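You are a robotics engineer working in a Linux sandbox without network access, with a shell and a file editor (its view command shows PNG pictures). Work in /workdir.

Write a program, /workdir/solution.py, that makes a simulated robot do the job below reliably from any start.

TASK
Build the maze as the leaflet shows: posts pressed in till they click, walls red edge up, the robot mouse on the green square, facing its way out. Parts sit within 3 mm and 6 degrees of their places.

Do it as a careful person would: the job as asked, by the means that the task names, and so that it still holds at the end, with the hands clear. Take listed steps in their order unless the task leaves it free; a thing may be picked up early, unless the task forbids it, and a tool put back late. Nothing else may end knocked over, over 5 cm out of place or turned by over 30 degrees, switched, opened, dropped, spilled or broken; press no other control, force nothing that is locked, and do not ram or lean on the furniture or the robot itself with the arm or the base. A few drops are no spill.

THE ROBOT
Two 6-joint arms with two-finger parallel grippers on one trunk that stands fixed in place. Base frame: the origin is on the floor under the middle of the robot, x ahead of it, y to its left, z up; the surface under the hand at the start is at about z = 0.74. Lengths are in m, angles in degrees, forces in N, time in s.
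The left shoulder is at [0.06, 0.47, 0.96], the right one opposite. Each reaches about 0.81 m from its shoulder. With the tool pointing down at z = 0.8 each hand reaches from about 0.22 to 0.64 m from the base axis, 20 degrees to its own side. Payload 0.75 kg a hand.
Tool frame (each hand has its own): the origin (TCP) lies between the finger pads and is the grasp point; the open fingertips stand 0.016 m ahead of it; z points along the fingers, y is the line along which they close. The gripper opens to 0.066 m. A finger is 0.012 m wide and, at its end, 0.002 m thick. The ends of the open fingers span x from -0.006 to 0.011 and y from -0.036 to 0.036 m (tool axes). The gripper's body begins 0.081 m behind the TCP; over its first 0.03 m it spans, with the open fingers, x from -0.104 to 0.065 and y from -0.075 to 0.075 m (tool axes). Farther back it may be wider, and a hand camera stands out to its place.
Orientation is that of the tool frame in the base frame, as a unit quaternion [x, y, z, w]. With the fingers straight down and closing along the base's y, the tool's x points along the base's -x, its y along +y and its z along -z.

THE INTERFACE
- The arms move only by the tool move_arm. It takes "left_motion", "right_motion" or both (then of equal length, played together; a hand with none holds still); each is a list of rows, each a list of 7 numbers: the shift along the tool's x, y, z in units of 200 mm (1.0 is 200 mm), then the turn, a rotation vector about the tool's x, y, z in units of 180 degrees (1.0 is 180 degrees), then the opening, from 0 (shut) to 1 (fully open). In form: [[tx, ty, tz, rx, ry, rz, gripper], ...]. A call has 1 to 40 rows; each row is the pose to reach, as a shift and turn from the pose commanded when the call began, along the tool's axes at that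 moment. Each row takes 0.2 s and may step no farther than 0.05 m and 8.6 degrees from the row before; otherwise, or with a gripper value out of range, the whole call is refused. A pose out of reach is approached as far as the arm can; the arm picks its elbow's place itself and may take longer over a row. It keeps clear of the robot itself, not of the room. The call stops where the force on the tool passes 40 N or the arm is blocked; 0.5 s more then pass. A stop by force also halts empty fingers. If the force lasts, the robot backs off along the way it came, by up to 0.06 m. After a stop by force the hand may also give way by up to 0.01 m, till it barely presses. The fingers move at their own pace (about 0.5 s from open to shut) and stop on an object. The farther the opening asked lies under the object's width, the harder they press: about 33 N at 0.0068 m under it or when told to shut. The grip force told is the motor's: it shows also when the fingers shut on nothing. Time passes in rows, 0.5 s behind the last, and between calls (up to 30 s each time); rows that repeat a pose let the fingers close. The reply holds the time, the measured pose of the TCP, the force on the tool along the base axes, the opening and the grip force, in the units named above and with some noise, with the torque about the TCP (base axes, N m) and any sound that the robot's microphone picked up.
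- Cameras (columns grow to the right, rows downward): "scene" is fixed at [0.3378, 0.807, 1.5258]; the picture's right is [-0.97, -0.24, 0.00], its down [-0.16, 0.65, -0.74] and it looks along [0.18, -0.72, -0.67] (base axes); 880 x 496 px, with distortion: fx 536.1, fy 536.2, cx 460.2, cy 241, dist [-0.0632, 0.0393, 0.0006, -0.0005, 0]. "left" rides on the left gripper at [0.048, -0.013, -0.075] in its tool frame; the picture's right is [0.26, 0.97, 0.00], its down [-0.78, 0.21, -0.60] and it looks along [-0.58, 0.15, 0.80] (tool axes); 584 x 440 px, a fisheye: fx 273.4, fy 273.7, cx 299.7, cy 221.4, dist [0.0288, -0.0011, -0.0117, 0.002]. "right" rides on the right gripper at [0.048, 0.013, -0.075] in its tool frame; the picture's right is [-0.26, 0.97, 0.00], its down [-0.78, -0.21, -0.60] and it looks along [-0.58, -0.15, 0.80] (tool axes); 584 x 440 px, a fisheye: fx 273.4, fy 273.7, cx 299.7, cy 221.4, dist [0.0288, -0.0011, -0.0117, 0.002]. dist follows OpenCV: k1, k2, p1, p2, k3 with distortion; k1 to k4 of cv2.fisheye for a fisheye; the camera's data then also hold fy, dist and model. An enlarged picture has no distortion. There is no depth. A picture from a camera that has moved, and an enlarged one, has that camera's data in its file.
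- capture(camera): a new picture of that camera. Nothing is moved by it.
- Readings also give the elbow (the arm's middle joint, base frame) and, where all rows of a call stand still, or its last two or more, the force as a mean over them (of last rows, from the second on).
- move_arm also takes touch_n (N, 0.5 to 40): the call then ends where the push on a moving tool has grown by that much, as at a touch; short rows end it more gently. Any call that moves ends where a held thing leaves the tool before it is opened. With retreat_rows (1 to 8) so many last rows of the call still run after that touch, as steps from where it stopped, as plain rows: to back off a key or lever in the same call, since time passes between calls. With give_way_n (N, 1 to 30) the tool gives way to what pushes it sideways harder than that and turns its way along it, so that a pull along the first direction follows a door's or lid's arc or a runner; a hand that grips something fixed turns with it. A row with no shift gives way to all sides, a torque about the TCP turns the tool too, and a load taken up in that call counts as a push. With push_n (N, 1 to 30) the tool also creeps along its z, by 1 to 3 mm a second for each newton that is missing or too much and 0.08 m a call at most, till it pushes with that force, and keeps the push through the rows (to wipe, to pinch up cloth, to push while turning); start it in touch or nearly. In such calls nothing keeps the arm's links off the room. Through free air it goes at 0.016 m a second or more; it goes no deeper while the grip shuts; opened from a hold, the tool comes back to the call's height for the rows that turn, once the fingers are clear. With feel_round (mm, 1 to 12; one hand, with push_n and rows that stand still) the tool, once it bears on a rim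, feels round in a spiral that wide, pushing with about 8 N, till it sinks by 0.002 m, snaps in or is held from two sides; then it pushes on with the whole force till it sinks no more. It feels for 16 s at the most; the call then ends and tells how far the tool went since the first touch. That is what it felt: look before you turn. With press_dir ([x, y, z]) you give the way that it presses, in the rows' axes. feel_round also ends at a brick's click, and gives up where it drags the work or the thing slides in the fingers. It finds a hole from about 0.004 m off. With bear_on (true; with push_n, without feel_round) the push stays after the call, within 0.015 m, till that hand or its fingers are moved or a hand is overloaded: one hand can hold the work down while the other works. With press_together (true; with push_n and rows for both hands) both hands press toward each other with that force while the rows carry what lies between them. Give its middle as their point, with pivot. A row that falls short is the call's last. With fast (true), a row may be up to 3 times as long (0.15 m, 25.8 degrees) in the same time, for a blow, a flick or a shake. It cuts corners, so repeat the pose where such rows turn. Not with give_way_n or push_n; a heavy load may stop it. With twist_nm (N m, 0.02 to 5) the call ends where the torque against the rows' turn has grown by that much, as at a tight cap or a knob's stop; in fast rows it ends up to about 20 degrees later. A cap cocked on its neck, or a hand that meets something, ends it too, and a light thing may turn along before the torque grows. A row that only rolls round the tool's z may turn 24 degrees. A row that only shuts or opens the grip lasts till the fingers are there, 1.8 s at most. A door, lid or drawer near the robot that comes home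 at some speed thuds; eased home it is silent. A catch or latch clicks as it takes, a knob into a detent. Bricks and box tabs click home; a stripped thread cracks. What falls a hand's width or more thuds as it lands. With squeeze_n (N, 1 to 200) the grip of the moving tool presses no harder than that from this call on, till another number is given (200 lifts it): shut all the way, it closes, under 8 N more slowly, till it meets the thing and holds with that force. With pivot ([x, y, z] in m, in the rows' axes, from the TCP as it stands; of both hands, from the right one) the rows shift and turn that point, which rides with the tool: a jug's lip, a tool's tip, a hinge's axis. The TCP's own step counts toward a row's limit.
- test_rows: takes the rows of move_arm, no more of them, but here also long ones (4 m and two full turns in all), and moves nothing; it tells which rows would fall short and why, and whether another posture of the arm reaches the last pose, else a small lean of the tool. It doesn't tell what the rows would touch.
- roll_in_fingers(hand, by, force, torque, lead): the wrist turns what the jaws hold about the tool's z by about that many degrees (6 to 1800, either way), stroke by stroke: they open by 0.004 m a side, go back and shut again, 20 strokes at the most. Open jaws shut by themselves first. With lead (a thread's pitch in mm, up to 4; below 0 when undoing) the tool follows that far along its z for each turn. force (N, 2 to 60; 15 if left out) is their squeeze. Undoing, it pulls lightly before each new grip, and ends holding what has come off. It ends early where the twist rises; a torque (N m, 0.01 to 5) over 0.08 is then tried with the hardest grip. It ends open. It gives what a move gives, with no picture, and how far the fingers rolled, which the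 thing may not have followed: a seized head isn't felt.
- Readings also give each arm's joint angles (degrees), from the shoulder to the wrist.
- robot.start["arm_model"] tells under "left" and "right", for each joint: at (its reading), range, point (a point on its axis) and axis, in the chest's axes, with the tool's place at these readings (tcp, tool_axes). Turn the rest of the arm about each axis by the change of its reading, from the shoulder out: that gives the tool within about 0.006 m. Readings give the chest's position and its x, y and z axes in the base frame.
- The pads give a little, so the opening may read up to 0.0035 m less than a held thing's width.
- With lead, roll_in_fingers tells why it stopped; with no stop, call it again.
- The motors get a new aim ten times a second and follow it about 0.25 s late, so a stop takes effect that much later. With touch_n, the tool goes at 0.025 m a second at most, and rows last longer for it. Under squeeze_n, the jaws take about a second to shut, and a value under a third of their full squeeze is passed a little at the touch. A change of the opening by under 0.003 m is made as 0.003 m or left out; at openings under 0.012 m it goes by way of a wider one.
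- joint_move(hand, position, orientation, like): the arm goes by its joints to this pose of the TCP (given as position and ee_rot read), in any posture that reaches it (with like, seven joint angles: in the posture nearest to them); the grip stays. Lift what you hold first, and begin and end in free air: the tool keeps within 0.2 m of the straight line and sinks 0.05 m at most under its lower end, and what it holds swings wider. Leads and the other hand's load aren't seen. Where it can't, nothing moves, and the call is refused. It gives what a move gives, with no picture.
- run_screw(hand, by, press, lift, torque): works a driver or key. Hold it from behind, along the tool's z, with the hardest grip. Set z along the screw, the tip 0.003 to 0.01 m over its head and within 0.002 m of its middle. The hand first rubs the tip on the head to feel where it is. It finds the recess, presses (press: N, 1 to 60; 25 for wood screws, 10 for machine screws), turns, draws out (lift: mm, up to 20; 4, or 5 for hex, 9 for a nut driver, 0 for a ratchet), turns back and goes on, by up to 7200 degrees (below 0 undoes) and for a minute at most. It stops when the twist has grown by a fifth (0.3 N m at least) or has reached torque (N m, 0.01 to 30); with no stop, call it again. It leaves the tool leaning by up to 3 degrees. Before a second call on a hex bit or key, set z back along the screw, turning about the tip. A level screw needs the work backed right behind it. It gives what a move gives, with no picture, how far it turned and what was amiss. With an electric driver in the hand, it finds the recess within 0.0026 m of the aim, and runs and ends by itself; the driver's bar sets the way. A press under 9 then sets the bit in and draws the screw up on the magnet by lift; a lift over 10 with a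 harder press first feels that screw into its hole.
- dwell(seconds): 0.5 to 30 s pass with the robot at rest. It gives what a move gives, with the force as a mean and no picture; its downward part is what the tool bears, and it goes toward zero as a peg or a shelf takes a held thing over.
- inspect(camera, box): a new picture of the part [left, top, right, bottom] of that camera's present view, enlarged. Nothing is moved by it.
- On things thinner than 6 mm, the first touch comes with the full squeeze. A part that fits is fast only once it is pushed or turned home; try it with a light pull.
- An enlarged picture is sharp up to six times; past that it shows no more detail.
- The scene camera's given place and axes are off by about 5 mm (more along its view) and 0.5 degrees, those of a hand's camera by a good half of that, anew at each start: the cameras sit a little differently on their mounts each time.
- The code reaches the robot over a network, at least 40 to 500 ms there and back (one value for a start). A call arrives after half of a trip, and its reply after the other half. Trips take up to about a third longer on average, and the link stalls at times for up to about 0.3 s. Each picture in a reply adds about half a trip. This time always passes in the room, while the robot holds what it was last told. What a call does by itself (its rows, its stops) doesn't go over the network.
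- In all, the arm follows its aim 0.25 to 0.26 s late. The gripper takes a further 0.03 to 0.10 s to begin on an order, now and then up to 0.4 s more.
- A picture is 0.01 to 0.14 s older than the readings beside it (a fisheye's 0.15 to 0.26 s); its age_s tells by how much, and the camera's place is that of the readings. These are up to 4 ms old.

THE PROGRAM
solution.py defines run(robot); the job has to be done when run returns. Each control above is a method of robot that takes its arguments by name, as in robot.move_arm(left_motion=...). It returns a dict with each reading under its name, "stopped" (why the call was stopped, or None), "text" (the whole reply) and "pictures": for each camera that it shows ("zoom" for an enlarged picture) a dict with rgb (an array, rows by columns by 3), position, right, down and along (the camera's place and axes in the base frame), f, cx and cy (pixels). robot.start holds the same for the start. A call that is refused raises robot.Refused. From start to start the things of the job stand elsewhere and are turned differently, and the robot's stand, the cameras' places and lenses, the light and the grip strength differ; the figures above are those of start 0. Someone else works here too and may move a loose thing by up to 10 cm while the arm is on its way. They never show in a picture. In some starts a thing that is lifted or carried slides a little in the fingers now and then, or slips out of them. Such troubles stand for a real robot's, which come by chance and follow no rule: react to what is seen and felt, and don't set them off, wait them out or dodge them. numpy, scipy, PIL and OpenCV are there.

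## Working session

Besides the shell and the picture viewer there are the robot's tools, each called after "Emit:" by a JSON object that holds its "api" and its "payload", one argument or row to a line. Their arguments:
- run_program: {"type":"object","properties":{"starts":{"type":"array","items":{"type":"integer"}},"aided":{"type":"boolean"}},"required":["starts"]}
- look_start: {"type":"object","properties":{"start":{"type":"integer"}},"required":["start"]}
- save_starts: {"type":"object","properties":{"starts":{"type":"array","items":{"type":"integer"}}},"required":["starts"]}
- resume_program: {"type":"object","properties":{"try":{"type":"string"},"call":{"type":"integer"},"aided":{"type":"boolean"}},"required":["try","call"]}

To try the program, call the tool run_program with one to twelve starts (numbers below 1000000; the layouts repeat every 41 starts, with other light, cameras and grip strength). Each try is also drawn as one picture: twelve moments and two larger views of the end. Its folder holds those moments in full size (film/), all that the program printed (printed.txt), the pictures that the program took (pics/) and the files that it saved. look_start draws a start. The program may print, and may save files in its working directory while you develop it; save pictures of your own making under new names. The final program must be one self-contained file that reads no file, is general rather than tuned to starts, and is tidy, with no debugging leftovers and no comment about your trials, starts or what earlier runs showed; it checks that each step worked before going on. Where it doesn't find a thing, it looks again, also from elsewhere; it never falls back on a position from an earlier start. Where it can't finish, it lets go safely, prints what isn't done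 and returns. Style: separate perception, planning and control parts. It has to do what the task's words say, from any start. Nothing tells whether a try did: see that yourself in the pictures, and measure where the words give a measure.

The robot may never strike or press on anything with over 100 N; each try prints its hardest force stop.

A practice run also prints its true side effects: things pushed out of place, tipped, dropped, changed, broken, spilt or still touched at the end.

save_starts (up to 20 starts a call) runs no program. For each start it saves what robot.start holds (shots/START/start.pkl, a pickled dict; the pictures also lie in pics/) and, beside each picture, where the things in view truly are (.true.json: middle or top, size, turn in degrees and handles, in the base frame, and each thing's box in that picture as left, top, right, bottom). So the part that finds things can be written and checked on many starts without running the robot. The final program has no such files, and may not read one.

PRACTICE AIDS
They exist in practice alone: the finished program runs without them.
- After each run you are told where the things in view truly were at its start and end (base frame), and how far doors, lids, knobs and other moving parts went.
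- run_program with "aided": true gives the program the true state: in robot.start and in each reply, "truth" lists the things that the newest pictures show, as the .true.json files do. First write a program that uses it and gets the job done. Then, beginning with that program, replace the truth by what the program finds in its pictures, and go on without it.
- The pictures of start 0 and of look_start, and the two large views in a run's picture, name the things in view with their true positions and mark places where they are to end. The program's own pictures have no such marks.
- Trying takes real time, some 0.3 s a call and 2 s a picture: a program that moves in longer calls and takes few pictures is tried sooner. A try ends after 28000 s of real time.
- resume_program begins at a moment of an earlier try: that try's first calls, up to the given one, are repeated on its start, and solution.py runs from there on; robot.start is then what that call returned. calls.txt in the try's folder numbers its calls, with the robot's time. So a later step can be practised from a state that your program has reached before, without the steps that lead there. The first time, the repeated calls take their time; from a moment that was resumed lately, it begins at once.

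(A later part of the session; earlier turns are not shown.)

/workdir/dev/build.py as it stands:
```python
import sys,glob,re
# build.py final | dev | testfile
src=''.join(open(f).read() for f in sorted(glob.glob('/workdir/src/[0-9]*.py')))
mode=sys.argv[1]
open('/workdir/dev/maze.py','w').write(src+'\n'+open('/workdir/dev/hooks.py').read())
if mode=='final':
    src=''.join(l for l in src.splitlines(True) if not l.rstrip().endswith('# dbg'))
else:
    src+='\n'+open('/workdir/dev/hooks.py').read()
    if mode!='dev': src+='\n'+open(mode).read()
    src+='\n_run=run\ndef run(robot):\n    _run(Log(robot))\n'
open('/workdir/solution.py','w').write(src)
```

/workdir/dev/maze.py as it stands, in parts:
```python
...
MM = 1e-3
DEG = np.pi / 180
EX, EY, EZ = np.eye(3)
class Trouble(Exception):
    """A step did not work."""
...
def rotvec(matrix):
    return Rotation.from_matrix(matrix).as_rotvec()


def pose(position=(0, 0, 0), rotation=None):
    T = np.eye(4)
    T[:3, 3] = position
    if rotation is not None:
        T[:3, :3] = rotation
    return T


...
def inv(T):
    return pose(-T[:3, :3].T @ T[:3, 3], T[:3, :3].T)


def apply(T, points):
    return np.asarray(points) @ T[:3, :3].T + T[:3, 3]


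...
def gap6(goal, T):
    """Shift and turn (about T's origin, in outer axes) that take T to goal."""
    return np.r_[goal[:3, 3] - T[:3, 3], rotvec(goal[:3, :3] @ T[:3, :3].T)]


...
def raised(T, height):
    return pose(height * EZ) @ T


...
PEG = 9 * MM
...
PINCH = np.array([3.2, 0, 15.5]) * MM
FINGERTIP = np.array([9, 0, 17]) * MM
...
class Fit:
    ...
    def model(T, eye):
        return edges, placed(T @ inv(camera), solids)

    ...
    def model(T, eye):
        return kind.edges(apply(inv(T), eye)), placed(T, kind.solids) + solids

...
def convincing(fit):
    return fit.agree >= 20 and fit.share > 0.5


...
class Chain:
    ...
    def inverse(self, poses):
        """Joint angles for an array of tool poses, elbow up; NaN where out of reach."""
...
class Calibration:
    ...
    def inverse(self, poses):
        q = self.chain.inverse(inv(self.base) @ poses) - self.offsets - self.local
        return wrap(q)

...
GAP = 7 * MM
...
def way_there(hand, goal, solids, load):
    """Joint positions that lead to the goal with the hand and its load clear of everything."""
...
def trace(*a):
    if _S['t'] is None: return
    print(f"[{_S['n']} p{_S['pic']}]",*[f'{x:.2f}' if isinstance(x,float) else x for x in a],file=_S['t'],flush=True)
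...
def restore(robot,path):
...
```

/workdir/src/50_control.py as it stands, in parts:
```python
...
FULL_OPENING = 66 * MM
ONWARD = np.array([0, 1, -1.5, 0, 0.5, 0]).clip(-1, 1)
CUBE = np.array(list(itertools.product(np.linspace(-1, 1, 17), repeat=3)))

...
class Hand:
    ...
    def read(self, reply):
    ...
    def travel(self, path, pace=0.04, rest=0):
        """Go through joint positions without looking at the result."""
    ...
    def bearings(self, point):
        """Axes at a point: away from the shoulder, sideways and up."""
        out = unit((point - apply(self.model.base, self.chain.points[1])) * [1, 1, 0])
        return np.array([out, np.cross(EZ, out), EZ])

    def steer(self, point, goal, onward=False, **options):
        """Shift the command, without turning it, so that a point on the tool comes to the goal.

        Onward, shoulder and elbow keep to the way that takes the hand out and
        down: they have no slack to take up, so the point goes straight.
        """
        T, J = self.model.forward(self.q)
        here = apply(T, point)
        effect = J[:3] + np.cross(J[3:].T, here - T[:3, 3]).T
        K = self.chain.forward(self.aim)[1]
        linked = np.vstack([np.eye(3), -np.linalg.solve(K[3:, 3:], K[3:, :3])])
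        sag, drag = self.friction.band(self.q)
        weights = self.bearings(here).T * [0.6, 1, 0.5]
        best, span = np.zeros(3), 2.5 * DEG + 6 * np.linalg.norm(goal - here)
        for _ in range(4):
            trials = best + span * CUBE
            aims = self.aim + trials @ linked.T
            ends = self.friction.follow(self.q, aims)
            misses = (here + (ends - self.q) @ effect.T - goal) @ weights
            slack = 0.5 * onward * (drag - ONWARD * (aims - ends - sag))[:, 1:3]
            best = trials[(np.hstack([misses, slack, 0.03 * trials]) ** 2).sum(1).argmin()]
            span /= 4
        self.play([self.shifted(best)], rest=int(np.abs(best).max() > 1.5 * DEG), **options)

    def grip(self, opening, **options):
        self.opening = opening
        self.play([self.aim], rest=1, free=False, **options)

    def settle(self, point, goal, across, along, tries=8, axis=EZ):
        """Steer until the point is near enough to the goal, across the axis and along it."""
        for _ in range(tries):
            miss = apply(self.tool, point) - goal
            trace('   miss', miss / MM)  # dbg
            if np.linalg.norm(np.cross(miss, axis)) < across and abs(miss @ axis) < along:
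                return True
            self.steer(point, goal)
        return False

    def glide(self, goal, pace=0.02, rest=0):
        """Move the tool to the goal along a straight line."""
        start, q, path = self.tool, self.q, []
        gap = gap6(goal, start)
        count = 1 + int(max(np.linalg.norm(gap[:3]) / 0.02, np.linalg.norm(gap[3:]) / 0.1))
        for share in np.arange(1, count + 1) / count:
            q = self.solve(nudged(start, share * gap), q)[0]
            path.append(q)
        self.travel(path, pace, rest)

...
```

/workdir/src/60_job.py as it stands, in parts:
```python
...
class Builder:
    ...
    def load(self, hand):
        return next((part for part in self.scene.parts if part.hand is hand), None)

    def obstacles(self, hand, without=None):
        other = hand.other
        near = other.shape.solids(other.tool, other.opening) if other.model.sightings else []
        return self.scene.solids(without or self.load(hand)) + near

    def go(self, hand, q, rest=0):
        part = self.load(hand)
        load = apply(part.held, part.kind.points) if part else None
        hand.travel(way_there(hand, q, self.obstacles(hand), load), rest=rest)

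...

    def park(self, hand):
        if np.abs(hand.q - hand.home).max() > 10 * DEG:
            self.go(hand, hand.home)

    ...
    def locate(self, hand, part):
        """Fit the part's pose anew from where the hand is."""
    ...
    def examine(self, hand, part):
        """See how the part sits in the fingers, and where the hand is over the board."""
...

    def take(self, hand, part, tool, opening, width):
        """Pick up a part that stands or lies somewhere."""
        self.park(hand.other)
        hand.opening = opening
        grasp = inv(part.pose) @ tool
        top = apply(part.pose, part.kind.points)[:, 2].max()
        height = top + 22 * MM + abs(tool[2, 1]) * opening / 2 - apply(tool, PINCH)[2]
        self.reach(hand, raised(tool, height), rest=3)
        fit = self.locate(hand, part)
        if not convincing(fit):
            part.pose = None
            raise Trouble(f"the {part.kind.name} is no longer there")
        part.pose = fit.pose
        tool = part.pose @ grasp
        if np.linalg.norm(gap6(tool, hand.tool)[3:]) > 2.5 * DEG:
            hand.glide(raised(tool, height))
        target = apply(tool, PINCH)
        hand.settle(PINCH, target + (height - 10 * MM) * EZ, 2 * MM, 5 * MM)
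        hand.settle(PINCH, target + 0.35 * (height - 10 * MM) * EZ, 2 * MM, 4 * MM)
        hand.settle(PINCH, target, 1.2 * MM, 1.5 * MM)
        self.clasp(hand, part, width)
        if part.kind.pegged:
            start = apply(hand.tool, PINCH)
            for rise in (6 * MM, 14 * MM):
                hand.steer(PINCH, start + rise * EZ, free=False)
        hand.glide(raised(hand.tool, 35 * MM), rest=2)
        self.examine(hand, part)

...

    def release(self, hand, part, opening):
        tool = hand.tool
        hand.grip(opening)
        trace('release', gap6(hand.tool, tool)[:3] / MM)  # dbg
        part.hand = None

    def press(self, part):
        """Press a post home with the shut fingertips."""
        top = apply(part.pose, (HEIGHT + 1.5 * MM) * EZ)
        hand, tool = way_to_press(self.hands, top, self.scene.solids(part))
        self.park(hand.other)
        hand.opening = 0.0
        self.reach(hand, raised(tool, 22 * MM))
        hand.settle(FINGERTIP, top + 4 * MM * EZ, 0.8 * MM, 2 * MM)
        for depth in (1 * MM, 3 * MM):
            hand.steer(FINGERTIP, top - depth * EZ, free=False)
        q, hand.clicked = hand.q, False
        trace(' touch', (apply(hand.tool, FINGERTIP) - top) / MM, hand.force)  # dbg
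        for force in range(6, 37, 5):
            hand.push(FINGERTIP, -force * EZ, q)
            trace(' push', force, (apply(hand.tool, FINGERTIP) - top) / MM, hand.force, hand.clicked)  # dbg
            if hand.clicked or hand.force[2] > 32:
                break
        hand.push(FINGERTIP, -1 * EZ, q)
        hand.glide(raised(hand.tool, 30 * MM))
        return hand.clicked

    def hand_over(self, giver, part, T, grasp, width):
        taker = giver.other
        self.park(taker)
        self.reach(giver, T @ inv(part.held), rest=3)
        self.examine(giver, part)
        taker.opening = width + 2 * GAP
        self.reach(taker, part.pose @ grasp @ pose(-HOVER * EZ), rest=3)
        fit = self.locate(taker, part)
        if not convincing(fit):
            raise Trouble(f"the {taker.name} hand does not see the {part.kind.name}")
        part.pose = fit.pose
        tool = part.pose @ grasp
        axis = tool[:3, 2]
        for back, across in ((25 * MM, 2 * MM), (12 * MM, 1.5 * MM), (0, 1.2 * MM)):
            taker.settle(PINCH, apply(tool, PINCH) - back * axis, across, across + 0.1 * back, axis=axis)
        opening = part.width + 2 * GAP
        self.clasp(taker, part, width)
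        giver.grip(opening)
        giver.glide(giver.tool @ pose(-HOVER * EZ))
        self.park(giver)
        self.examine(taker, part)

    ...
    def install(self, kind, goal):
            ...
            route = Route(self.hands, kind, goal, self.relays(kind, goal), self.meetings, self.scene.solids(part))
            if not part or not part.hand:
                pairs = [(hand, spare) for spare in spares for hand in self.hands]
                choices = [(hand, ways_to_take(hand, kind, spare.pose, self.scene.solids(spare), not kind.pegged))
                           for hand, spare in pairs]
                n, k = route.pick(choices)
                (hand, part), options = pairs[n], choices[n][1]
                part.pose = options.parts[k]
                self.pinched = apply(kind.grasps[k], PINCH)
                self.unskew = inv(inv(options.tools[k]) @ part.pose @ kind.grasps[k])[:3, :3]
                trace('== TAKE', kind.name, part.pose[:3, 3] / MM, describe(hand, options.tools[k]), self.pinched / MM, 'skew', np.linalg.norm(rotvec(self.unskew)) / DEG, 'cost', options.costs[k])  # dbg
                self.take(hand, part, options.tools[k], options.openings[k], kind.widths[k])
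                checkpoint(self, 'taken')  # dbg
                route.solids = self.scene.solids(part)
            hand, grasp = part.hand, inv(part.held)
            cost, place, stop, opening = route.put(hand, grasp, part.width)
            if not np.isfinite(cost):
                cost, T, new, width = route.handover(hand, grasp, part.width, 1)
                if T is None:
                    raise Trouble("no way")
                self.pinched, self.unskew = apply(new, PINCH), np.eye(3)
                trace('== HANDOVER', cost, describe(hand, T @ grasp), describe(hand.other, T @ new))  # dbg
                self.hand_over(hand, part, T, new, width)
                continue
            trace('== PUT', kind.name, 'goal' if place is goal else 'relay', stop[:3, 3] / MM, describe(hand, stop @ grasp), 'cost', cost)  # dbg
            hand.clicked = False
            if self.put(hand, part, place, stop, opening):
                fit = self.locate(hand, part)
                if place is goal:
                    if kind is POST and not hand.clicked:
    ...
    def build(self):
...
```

```bash
cd /workdir && cut -c1-150 runs/041_start0/trace.txt | sed 's/board.*at/at/' | head -130; grep -E "RESULT|==" runs/041_start0/trace.txt
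```

```text
[0 p0] == (2, 1) l lean 29 hd -44 roll 1 J2 56 J4 -1 J5 43
[2 p1] examine 161 186 slip [ 0.14  0.04 -0.4  -0.04 -0.22  0.22] at [-52.37   2.81  23.48] TRUE d [ 0.3 -0.8 -1. ] dya
[2 p1] trial 0 start [-7.18 -3.29 14.48] twist [ 0.13 -0.1   0.22]
[3 p1]   h -5 8 [-5.89  0.59  9.2 ] [-0.   -0.11  0.24 -0.22 -0.3   0.12]
[4 p1]   h -4 4 [-3.69  1.17  3.9 ] [-0.   -0.17  0.31 -0.22 -0.3   0.23]
[5 p1]   h -3 1 [-3.16  0.62  1.42] [-0.   -0.07  0.11 -0.14 -0.05  0.22]
[6 p1]     sweep -2 [-1.71  0.78 -0.7 ] [-14.65   1.54   1.6 ]
[7 p1]     sweep -1 [-1.29  0.66 -2.21] [-15.84   0.75   2.2 ]
[7 p1] RESULT 0 True -1
[8 p1]     in [-1.17  0.41 -7.21] [-13.86  -0.23   2.4 ]
[9 p1]     in [-0.81  0.33 -7.52] [-17.19   0.82   3.1 ]
[10 p1]     up [-1.04  0.52 -3.84] [-9.69  0.3  -0.5 ]
[11 p1]     up [-0.92  0.03  3.85] [-2.33 -0.79 -4.6 ]
[13 p2] examine 158 186 slip [-0.1   0.32  0.01 -0.55 -0.32  0.17] at [-49.71   3.11  23.18] TRUE d [ 0.9 -0.1 -0.7]
[13 p2] trial 0 start [-5.44 -1.09 14.18] twist [ 0.07  0.68 -0.01]
[14 p2]   h -5 8 [-5.93 -0.52 10.37] [ 0.    0.06 -0.12 -0.3   0.24  0.09]
[15 p2]   h -4 4 [-5.15  0.79  4.43] [ 0.    0.15 -0.23 -0.3   0.21  0.17]
[16 p2]   h -3 1 [-2.14  1.7   1.07] [ 0.    0.05 -0.07 -0.17  0.21  0.22]
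[17 p2]     sweep -2 [-1.61  0.66 -0.88] [-15.28   0.76   3.  ]
[18 p2]     sweep -1 [-1.28  0.75 -2.07] [-15.41  -1.08   2.4 ]
[18 p2] RESULT 0 True -1
[19 p2]     in [-0.3   0.48 -4.43] [-9.26  0.16  2.8 ]
[20 p2]     in [-0.45  0.54 -7.19] [-16.76  -0.6    2.8 ]
[21 p2]     up [-1.32  0.71 -3.95] [-7.28 -0.4  -1.8 ]
[22 p2]     up [-0.95  1.27  4.86] [-0.21 -0.64 -4.9 ]
[24 p3] examine 150 186 slip [-0.26  0.13  0.16 -0.22 -0.48  0.07] at [-49.14   2.64  25.6 ] TRUE d [ 1.3 -0.7 -1.1]
[24 p3] trial 0.70 start [-4.68 -1.74 16.6 ] twist [ 0.28  0.72 -0.01]
[25 p3]   h -5 8 [-5.24 -1.22  8.29] [ 0.   -0.1   0.44  0.1  -0.14 -0.16]
[26 p3]   h -4 4 [-5.55 -1.05  3.19] [ 0.   -0.12  0.45  0.1  -0.53 -0.17]
[27 p3]   h -3 1 [-4.57 -0.9   0.29] [ 0.   -0.02  0.18  0.1  -0.29 -0.17]
[28 p3]     sweep -2 [-1.91 -0.48  0.17] [-14.99  -0.51   2.6 ]
[29 p3]     sweep -1 [-1.59  0.1  -0.94] [-15.26  -1.51   2.4 ]
[30 p3]     sweep 0 [-0.6   0.22 -3.53] [-16.89  -1.3    1.7 ]
[30 p3] RESULT 0.70 True 0
[31 p3]     in [-0.39  0.09 -7.6 ] [-18.59  -0.61   3.2 ]
[32 p3]     in [-0.38  0.09 -7.5 ] [-17.25  -0.25   3.7 ]
[33 p3]     up [-1.01  0.29 -4.35] [-9.26 -0.69 -1.5 ]
[34 p3]     up [-0.42  0.42  3.79] [-2.96 -1.01 -4.8 ]
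[36 p4] examine 159 186 slip [ 0.01  0.02  0.13 -0.03  0.17 -0.04] at [-49.58   4.42  23.43] TRUE d [ 0.6 -0.4 -0.9] dy
[36 p4] trial -0.70 start [-6.38  0.58 14.43] twist [-0.17  0.04 -0.02]
[37 p4]   h -5 8 [-6.2  -0.59 10.2 ] [ 0.    0.14 -0.19  0.18  0.2  -0.02]
[38 p4]   h -4 4 [-4.33 -1.37  4.2 ] [ 0.    0.18 -0.27  0.22  0.29 -0.15]
[39 p4]   h -3 1 [-2.63 -1.48  1.12] [ 0.    0.16 -0.25  0.11  0.38 -0.2 ]
[40 p4]     sweep -2 [-1.53 -1.28  0.04] [-15.41  -0.66   3.5 ]
[41 p4]     sweep -1 [-0.65 -0.78  0.18] [-14.77  -1.01   3.4 ]
[42 p4]     sweep 0 [-0.5  -0.62  0.19] [-14.78  -0.3    2.8 ]
[43 p4]     sweep 1 [ 0.44  1.44 -0.93] [-17.89  -0.18   4.3 ]
[44 p4]     sweep 2 [ 1.31  1.28 -0.93] [-19.52   1.16   4.7 ]
[45 p4]     sweep 3 [ 2.03  1.28 -0.94] [-19.24   1.02   4.6 ]
[45 p4] RESULT -0.70 False 3
[46 p4]     up [ 2.03  1.28 -0.94] [-7.64  0.52  3.5 ]
[47 p4]     up [0.54 1.39 1.87] [-10.18  -1.19  -1.2 ]
[49 p5] examine 155 186 slip [ 1.5   0.1  -1.05 -0.52  2.54 -0.41] at [-50.99   4.88  22.2 ] TRUE d [ 0.5 -0.4 -0.7]
[49 p5] trial 1.40 start [-8.09 -2.21 13.21] twist [-1.97 -1.75 -0.84]
[50 p5]   h -5 8 [-7.01  0.45 10.82] [ 0.   -0.21  0.33 -0.1  -0.29 -0.15]
[51 p5]   h -4 4 [-5.27  0.94  4.07] [ 0.   -0.18  0.29 -0.1  -0.41 -0.02]
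[52 p5]   h -3 1 [-3.52  0.76  2.68] [ 0.   -0.03  0.17 -0.1  -0.41  0.03]
[53 p5]     sweep -2 [-0.83  0.66  0.32] [-17.4    0.04   4.  ]
[54 p5]     sweep -1 [-0.65 -0.16 -0.69] [-15.77   0.12   2.8 ]
[55 p5]     sweep 0 [ 0.2 -0.6 -3.3] [-18.38  -0.54   2.5 ]
[55 p5] RESULT 1.40 True 0
[56 p5]     in [-0.39 -0.63 -6.65] [-13.65   0.7    3.3 ]
[57 p5]     in [-0.28 -0.63 -7.03] [-15.41  -0.23   4.3 ]
[58 p5]     up [-0.83 -0.52 -4.82] [-11.6   -0.21  -0.6 ]
[59 p5]     up [-1.54 -0.64  1.02] [-2.97 -0.16 -3.9 ]
[61 p6] examine 157 187 slip [ 0.09  0.05  0.17 -0.05  0.52 -0.12] at [-51.19   2.54  21.64] TRUE d [ 1.1 -0.4 -0.1] dy
[61 p6] trial -1.40 start [-6.25 -1.22 12.64] twist [-0.43 -0.43 -0.06]
[62 p6]   h -5 8 [-6.47 -0.12 10.83] [-0.   -0.14  0.14  0.16 -0.09 -0.21]
[63 p6]   h -4 4 [-5.36  0.08  4.83] [-0.    0.05 -0.19  0.16  0.11 -0.21]
[64 p6]   h -3 1 [-3.76 -0.1   1.31] [-0.    0.11 -0.25  0.05  0.11 -0.22]
[65 p6]     sweep -2 [-1.65 -0.2   0.24] [-15.34  -0.45   3.7 ]
[66 p6]     sweep -1 [ 0.09  1.84 -0.82] [-17.18  -0.46   2.4 ]
[67 p6]     sweep 0 [ 0.85  2.53 -1.14] [-19.1    0.59   5.1 ]
[68 p6]     sweep 1 [ 1.55  2.35 -0.93] [-19.03   0.66   5.4 ]
[69 p6]     sweep 2 [ 1.63  2.38 -0.99] [-18.54   2.01   2.9 ]
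[70 p6]     sweep 3 [ 2.71  2.46 -1.  ] [-19.94   0.16   3.8 ]
[70 p6] RESULT -1.40 False 3
[71 p6]     up [ 3.    2.45 -1.  ] [-13.23   0.42   2.9 ]
[72 p6]     up [3.21 2.04 4.53] [-8.2   0.37 -2.3 ]
[74 p7] examine 143 190 slip [ 2.3  -0.01 -1.83 -0.8   3.82 -1.08] at [-53.     6.25  22.47] TRUE d [ 1.3 -0.5 -0.9]
[74 p7] trial 0 start [-10.68  -1.27  13.49] twist [-2.94 -2.62 -1.35]
[75 p7]   h -5 8 [-7.05 -0.45 10.75] [-0.    0.07 -0.22  0.13  0.04 -0.24]
[76 p7]   h -4 4 [-4.67  0.05  4.72] [-0.    0.13 -0.25  0.13 -0.03 -0.18]
[77 p7]   h -3 1 [-3.05  0.15  0.92] [-0.    0.08 -0.18  0.13 -0.03 -0.18]
[78 p7]     sweep -2 [-1.21  0.15 -0.88] [-16.26  -0.52   2.7 ]
[79 p7]     sweep -1 [-0.94  0.58 -2.48] [-16.26  -0.66   1.9 ]
[79 p7] RESULT 0 True -1
[80 p7]     in [-1.37  0.67 -5.91] [-15.2   -1.29   3.3 ]
[81 p7]     in [-1.32  0.74 -6.3 ] [-14.49  -0.44   3.7 ]
[82 p7]     up [-1.21  0.59 -3.48] [-9.61 -1.05  0.2 ]
[83 p7]     up [-1.94  1.34  5.16] [ 1.2   0.93 -4.5 ]
[83 p7] == (1, 1) l lean 35 hd -48 roll -0 J2 42 J4 20 J5 22
[85 p8] examine 177 190 slip [-0.64  0.05  0.99 -0.05 -0.45 -0.18] at [-48.17  95.61  25.37] TRUE d [ 0.3 -0.7  0.1] dy
[85 p8] trial 0 start [-5.92  2.32 16.37] twist [ 0.4   0.37 -0.19]
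[86 p8]   h -5 8 [-4.47  1.6   8.24] [ 0.    0.17 -0.04 -0.06 -0.13  0.17]
[87 p8]   h -4 4 [-3.72  0.89  3.95] [ 0.    0.14 -0.04  0.05 -0.07  0.14]
[88 p8]   h -3 1 [-3.05  0.05  1.77] [ 0.    0.2  -0.05  0.12 -0.07 -0.07]
[89 p8]     sweep -2 [-1.37 -0.11 -0.21] [-9.09 -1.36  2.9 ]
[90 p8]     sweep -1 [-0.72  0.98 -2.82] [-10.01   0.08   2.5 ]
[90 p8] RESULT 0 True -1
[91 p8]     in [-0.51  0.68 -7.14] [-10.28  -1.17   3.4 ]
[92 p8]     in [-0.35  0.67 -7.15] [-9.41 -0.33  3.  ]
[93 p8]     up [-0.63  0.87 -3.51] [-0.7   0.07 -5.7 ]
[94 p8]     up [0.22 0.78 3.42] [-1.48  0.08 -5.6 ]
[96 p9] examine 175 190 slip [-0.02  0.   -0.02 -0.04  0.03 -0.01] at [-49.28  92.89  24.98] TRUE d [ 0.3  0.1 -0.5] dy
[96 p9] trial 0 start [-5.12 -0.46 15.98] twist [0.05 0.19 0.08]
[97 p9]   h -5 8 [-5.36  0.85  9.07] [-0.   -0.01  0.21  0.08  0.03  0.08]
[98 p9]   h -4 4 [-4.55  0.64  4.53] [-0.    0.06  0.13 -0.12  0.03  0.17]
[99 p9]   h -3 1 [-3.67  0.07  1.13] [-0.    0.11  0.03 -0.24  0.08  0.2 ]
[100 p9]     sweep -2 [-2.21  0.02 -0.13] [-9.96 -1.56  5.5 ]
[101 p9]     sweep -1 [-1.08  0.01 -0.29] [-9.46 -0.11  3.9 ]
[102 p9]     sweep 0 [-0.41  0.56 -1.51] [-11.6   -0.18   3.9 ]
[103 p9]     sweep 1 [-0.38  0.75 -4.84] [-11.55  -0.4    2.8 ]
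[103 p9] RESULT 0 True 1
[104 p9]     in [-0.27  0.71 -7.27] [-7.49 -1.73  3.5 ]
[105 p9]     in [-0.2   0.78 -7.67] [-11.81  -0.09   4.3 ]
[106 p9]     up [-1.66  1.11 -2.86] [-1.15 -0.81 -5.8 ]
[107 p9]     up [-1.07  3.1   3.65] [-1.1  -1.03 -5.4 ]
[109 p10] examine 179 190 slip [-0.56  0.05  0.48 -0.36 -1.03 -0.4 ] at [-47.77  94.12  26.04] TRUE d [ 1.  -0.4 -0.
[109 p10] trial 0.70 start [-4.55  0.72 17.05] twist [ 0.92  0.88 -0.63]
[110 p10]   h -5 8 [-3.7   1.35  9.88] [ 0.    0.14  0.2  -0.11  0.13  0.17]
[111 p10]   h -4 4 [-3.47  1.29  4.75] [ 0.    0.17  0.17 -0.22  0.25  0.14]
[112 p10]   h -3 1 [-4.18  0.69 -0.01] [ 0.    0.16  0.07 -0.17  0.27  0.05]
[113 p10]     sweep -2 [-2.3   0.45 -0.39] [-9.96 -1.56  4.1 ]
[114 p10]     sweep -1 [-0.51  0.29 -2.04] [-9.05  0.48  3.6 ]
[114 p10] RESULT 0.70 True -1
[115 p10]     in [-0.53  0.26 -6.8 ] [-9.77 -0.37  3.5 ]
[116 p10]     in [-0.34  0.32 -7.9 ] [-9.55 -0.96  3.7 ]
[117 p10]     up [-2.36  0.66 -3.09] [ 1.06 -0.04 -5.7 ]
[118 p10]     up [-2.13  0.61  3.44] [-0.63  0.13 -5.3 ]
[0 p0] == (2, 1) l lean 29 hd -44 roll 1 J2 56 J4 -1 J5 43
[7 p1] RESULT 0 True -1
[18 p2] RESULT 0 True -1
[30 p3] RESULT 0.70 True 0
[45 p4] RESULT -0.70 False 3
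[55 p5] RESULT 1.40 True 0
[70 p6] RESULT -1.40 False 3
[79 p7] RESULT 0 True -1
[83 p7] == (1, 1) l lean 35 hd -48 roll -0 J2 42 J4 20 J5 22
[90 p8] RESULT 0 True -1
[103 p9] RESULT 0 True 1
[114 p10] RESULT 0.70 True -1
[126 p11] RESULT -0.70 True 0
[137 p12] RESULT 1.40 True -1
[152 p13] RESULT -1.40 False 3
[162 p14] RESULT 0 True 0
```

```bash
cd /workdir && python3 - <<'E'
s=open('src/50_control.py').read()
s=s.replace("ONWARD = np.array([0, 1, -1.5, 0, 0.5, 0]).clip(-1, 1)\n","ONWARD = np.array([0, 1, -1.5, 0, 0.5, 0]) * DEG\nSLANT = 0.15\n")
s=s.replace("(drag - ONWARD * (aims - ends - sag))","(drag - np.sign(ONWARD) * (aims - ends - sag))")
a=s.index('    def settle(');b=s.index('    def glide(')
s=s[:a]+'''    def miss(self, point, goal):
        """Where a point on the tool is, seen from the goal: outward, sideways and up."""
        return self.bearings(goal) @ (apply(self.tool, point) - goal)

    def settle(self, point, goal, tolerance, tries=6):
        """Steer until a point on the tool is near enough to the goal."""
        for _ in range(tries):
            trace('   miss', self.miss(point, goal) / MM)  # dbg
            if np.linalg.norm(self.miss(point, goal)) < tolerance:
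                return
            self.steer(point, goal)

    def descend(self, point, goal, tolerance):
        """Bring a point on the tool down to the goal, slanting onward all the way."""
        axes = self.bearings(goal)
        out, _, height = self.miss(point, goal)
        trace('   from', self.miss(point, goal) / MM)  # dbg
        if out > 0.5 * MM:
            height = max(height, 12 * MM)
            self.steer(point, goal + [-3 * MM - SLANT * height, 0, height + 3 * MM] @ axes)
            trace('   back', self.miss(point, goal) / MM)  # dbg
        while height > 0:
            height = max(0.5 * height - 1.5 * MM, 0)
            self.steer(point, goal + [-SLANT * height, 0, height] @ axes, True)
            trace('   down', height / MM, self.miss(point, goal) / MM)  # dbg
        for _ in range(3):
            out, side, height = self.miss(point, goal)
            if abs(side) < tolerance and out > -1.5 * MM and height < 1.5 * MM:
                break
            self.steer(point, goal + [max(out, 0), 0, min(height, 0)] @ axes, True)
            trace('   fix', self.miss(point, goal) / MM)  # dbg

    def feel_in(self, point, mouth):
        """Drag a point outward over the mouth of a hole, bearing lightly, till it drops in."""
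        axes = self.bearings(mouth)
        target, before = np.array([-2 * MM, 0]), self.miss(point, mouth)[2]
        for _ in range(12):
            self.steer(point, mouth + np.r_[target, min(before, 0) - 2.5 * MM] @ axes, True, free=False)
            miss = self.miss(point, mouth)
            trace('   feel', target / MM, miss / MM, axes @ self.force)  # dbg
            if miss[2] < -2.8 * MM:
                return True
            sinking = miss[2] < min(before, 0) - 0.5 * MM
            target = miss[:2] if sinking else np.array([max(target[0], miss[0] - 0.5 * MM) + 1 * MM, 0])
            before = miss[2]
            if target[0] > 3.5 * MM:
                break
        return False

    def sink(self, point, level, stride):
        """Lower a guided point straight down to a level.  Returns how far above it that ends."""
        stalls, here = 0, apply(self.tool, point)
        while here[2] > level + 0.7 * MM and stalls < 3:
            before = here[2]
            self.steer(point, np.r_[here[:2], max(here[2] - stride, level) - stalls * 3 * MM], True, free=False)
            here = apply(self.tool, point)
            stalls += here[2] > before - 0.7 * MM
            trace('   sink', (here - [0, 0, level]) / MM, self.force)  # dbg
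            if here[2] < level + 2 * MM and stalls:
                break
        return here[2] - level

    def draw(self, point, heights):
        """Lift a guided point straight up, in steps."""
        start = apply(self.tool, point)
        for height in heights:
            self.steer(point, start + height * EZ, free=False)
            trace('   draw', self.miss(point, start) / MM, self.force)  # dbg

'''+s[b:]
open('src/50_control.py','w').write(s)

s=open('src/60_job.py').read()
a=s.index('    def go(self');b=s.index('    def park(')
s=s[:a]+'''    def way(self, hand, q):
        part = self.load(hand)
        return way_there(hand, q, self.obstacles(hand), apply(part.held, part.kind.points) if part else None)

    def go(self, hand, q, rest=0):
        hand.travel(self.way(hand, q), rest=rest)

    def reach(self, hand, tool, rest=0):
        """Go to a pose, ending with an onward move."""
        q = hand.model.inverse(tool[None])[0]
        if not np.isfinite(q).all():
            raise Trouble(f"the {hand.name} hand does not reach so far")
        q = np.clip(q, hand.low, hand.high)
        hand.travel(self.way(hand, q - ONWARD) + [q], rest=rest)

    def hover(self, hand, tool, height, rest=3):
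        """Go to where the way down to a pose begins."""
        inward = -(3 * MM + SLANT * height) * hand.bearings(tool[:3, 3])[0]
        self.reach(hand, pose(inward) @ raised(tool, height), rest)

'''+s[b:]
a=s.index('    def take(self');b=s.index('    def release(')
s=s[:a]+'''    def take(self, hand, part, tool, opening, grasp, width):
        """Pick up a part that stands or lies somewhere."""
        self.park(hand.other)
        hand.opening = opening
        planned = inv(part.pose) @ tool
        top = apply(part.pose, part.kind.points)[:, 2].max()
        height = top + 20 * MM + abs(tool[2, 1]) * opening / 2 - apply(tool, PINCH)[2]
        self.hover(hand, tool, height)
        fit = self.locate(hand, part)
        if not convincing(fit):
            part.pose = None
            raise Trouble(f"the {part.kind.name} is no longer there")
        part.pose = fit.pose
        tool = part.pose @ planned
        if np.linalg.norm(gap6(tool, hand.tool)[3:]) > 2.5 * DEG:
            self.hover(hand, tool, height, rest=1)
        hand.descend(PINCH, apply(tool, PINCH), 1 * MM)
        self.clasp(hand, part, grasp, width)
        hand.draw(PINCH, [5 * MM, 13 * MM] if part.kind.pegged else [10 * MM])
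        hand.glide(raised(hand.tool, 35 * MM), rest=2)
        self.examine(hand, part)

    def clasp(self, hand, part, grasp, width):
        tool = hand.tool  # dbg
        hand.grip(0.0)
        trace('clasp', hand.width / MM, width / MM, hand.force, gap6(hand.tool, tool)[:3] / MM)  # dbg
        if hand.width < 0.5 * width:
            raise Trouble(f"the {hand.name} hand missed the {part.kind.name}")
        part.hand, part.held, part.width = hand, inv(grasp), width

    def put(self, hand, part, place, stop, opening):
        """Lower the part into its place and let go.  Returns False if it has to be planned anew."""
        foot = np.array([0, 0, -PEG if part.kind.pegged else 0.0])
        end, axis = apply(stop, foot), stop[:3, 2]
        depth = place.pose[2, 3] + place.entry - stop[2, 3]
        mouth = end + depth * axis
        out, side, _ = hand.bearings(mouth)
        self.park(hand.other)
        before = part.held
        for aside in np.array([0, 0, 1, -1, 0, 2, -2]) * MM:
            self.hover(hand, pose(depth * axis - 3 * MM * out) @ stop @ inv(part.held), 15 * MM)
            self.examine(hand, part)
            slip = gap6(part.held, before)
            if np.linalg.norm(slip[:3]) > 4 * MM or np.linalg.norm(slip[3:]) > 5 * DEG:
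                return False
            trace(' twist', gap6(stop, part.pose)[3:] / DEG)  # dbg
            if np.linalg.norm(gap6(stop, part.pose)[3:]) > 2 * DEG:
                continue
            point = apply(part.held, foot)
            if not place.entry:
                hand.descend(point, mouth + 1 * MM * EZ, 0.6 * MM)
                hand.sink(point, end[2] - 1.5 * MM, 3 * MM)
                break
            hand.descend(point, mouth - 3 * MM * out + aside * side + 1 * MM * EZ, 0.7 * MM)
            if hand.feel_in(point, mouth + aside * side) and hand.sink(point, end[2], 8 * MM) < 4 * MM:
                break
            hand.draw(point, np.arange(5 * MM, mouth[2] + 9 * MM - apply(hand.tool, point)[2], 7 * MM))
        else:
            raise Trouble(f"the {part.kind.name} does not go in")
        part.pose = place.pose @ min(part.kind.twins, key=lambda twin: np.linalg.norm(gap6(place.pose @ twin, stop)[3:]))
        self.release(hand, part, opening)
        hand.draw(PINCH, [12 * MM])
        hand.glide(raised(hand.tool, 30 * MM), rest=3)
        return True

'''+s[b:]
s=s.replace('''        self.reach(hand, raised(tool, 22 * MM))
        hand.settle(FINGERTIP, top + 4 * MM * EZ, 0.8 * MM, 2 * MM)
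        for depth in (1 * MM, 3 * MM):
            hand.steer(FINGERTIP, top - depth * EZ, free=False)
''','''        self.hover(hand, tool, 15 * MM, rest=1)
        hand.descend(FINGERTIP, top + 1.5 * MM * EZ, 1 * MM)
        hand.sink(FINGERTIP, top[2] - 1.5 * MM, 3 * MM)
''')
s=s.replace('''            taker.settle(PINCH, apply(tool, PINCH) - back * axis, across, across + 0.1 * back, axis=axis)
        opening = part.width + 2 * GAP
        self.clasp(taker, part, width)''','''            taker.settle(PINCH, apply(tool, PINCH) - back * axis, across + 0.1 * back)
        opening = part.width + 2 * GAP
        self.clasp(taker, part, grasp, width)''')
s=s.replace('''                self.pinched = apply(kind.grasps[k], PINCH)
                self.unskew = inv(inv(options.tools[k]) @ part.pose @ kind.grasps[k])[:3, :3]
''','')
s=s.replace("self.pinched / MM, 'skew', np.linalg.norm(rotvec(self.unskew)) / DEG,","apply(kind.grasps[k], PINCH) / MM, 'skew', np.linalg.norm(gap6(options.tools[k], part.pose @ kind.grasps[k])[3:]) / DEG,")
s=s.replace("options.openings[k], kind.widths[k])","options.openings[k], kind.grasps[k], kind.widths[k])")
s=s.replace("                self.pinched, self.unskew = apply(new, PINCH), np.eye(3)\n","")
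open('src/60_job.py','w').write(s)
E
cat > dev/e10.py <<'E'
def run(robot):
    b=restore(robot,'/workdir/runs/038_start0/state_331.pkl')
    b.build()
E
python3 dev/build.py dev/e10.py
```

```text
(no output)
```

Emit:
{"api": "resume_program", "payload": {
  "try": "038_start0",
  "call": 331,
  "aided": true
}}

```text
start 0: the program crashed; ended at 835 s after 440 calls; force stops 0; side effects: none; picture: runs/042_start0/film.png
truly, at the start (base frame, m): maze wall middle [0.344, -0.26, 0.76], turned -89.0 degrees; maze wall middle [0.395, -0.229, 0.76], turned -70.0 degrees; maze wall middle [0.472, -0.284, 0.76], turned -82.0 degrees; maze wall middle [0.537, -0.32, 0.76], turned -111.0 degrees; maze wall middle [0.61, -0.316, 0.76], turned -99.0 degrees; maze wall middle [0.704, -0.334, 0.76], turned -105.0 degrees; goal beacon middle [0.645, 0.265, 0.77], turned 90.0 degrees; robot mouse middle [0.603, 0.413, 0.756], turned -50.0 degrees; maze post middle [0.455, 0.325, 0.768], turned -90.0 degrees; maze post middle [0.505, 0.325, 0.768], turned -90.0 degrees; maze post middle [0.555, 0.325, 0.768], turned -90.0 degrees; maze post middle [0.455, 0.275, 0.768], turned -90.0 degrees; maze post middle [0.505, 0.275, 0.768], turned -90.0 degrees; maze post middle [0.555, 0.275, 0.768], turned -90.0 degrees
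truly, at the end (base frame, m): maze wall middle [0.604, -0.045, 0.772], turned -90.0 degrees; maze wall middle [0.65, 0.0, 0.772], turned 0.0 degrees; maze wall middle [0.605, 0.135, 0.772], turned -90.0 degrees; maze wall middle [0.515, 0.045, 0.772], turned -90.0 degrees; maze wall middle [0.56, -0.089, 0.772], turned -180.0 degrees; goal beacon middle [0.645, 0.265, 0.77], turned 90.0 degrees; robot mouse middle [0.603, 0.413, 0.756], turned -50.0 degrees; maze post middle [0.515, 0.0, 0.768], turned 180.0 degrees; maze post middle [0.515, 0.09, 0.768], turned -89.0 degrees; maze post middle [0.605, 0.09, 0.768], turned -3.0 degrees; maze post middle [0.605, 0.0, 0.768], turned 179.0 degrees; maze post middle [0.515, -0.09, 0.768], turned 90.0 degrees; maze post middle [0.605, -0.09, 0.768], turned 90.0 degrees; leaflet middle [0.85, 0.022, 0.873], turned -93.0 degrees
Traceback (most recent call last):
  File "solution.py", line 1783, in run
    _run(Log(robot))
    ~~~~^^^^^^^^^^^^
  File "solution.py", line 1779, in run
    b.build()
    ~~~~~~~^^
  File "solution.py", line 1669, in build
    self.install(kind, goal)
    ~~~~~~~~~~~~^^^^^^^^^^^^
  File "solution.py", line 1637, in install
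    n, k = route.pick(choices)
           ~~~~~~~~~~^^^^^^^^^
  File "solution.py", line 978, in pick
    raise Trouble(f"no hand can take the {self.kind.name} to its place")
<run_path>.Trouble: no hand can take the beacon to its place
```

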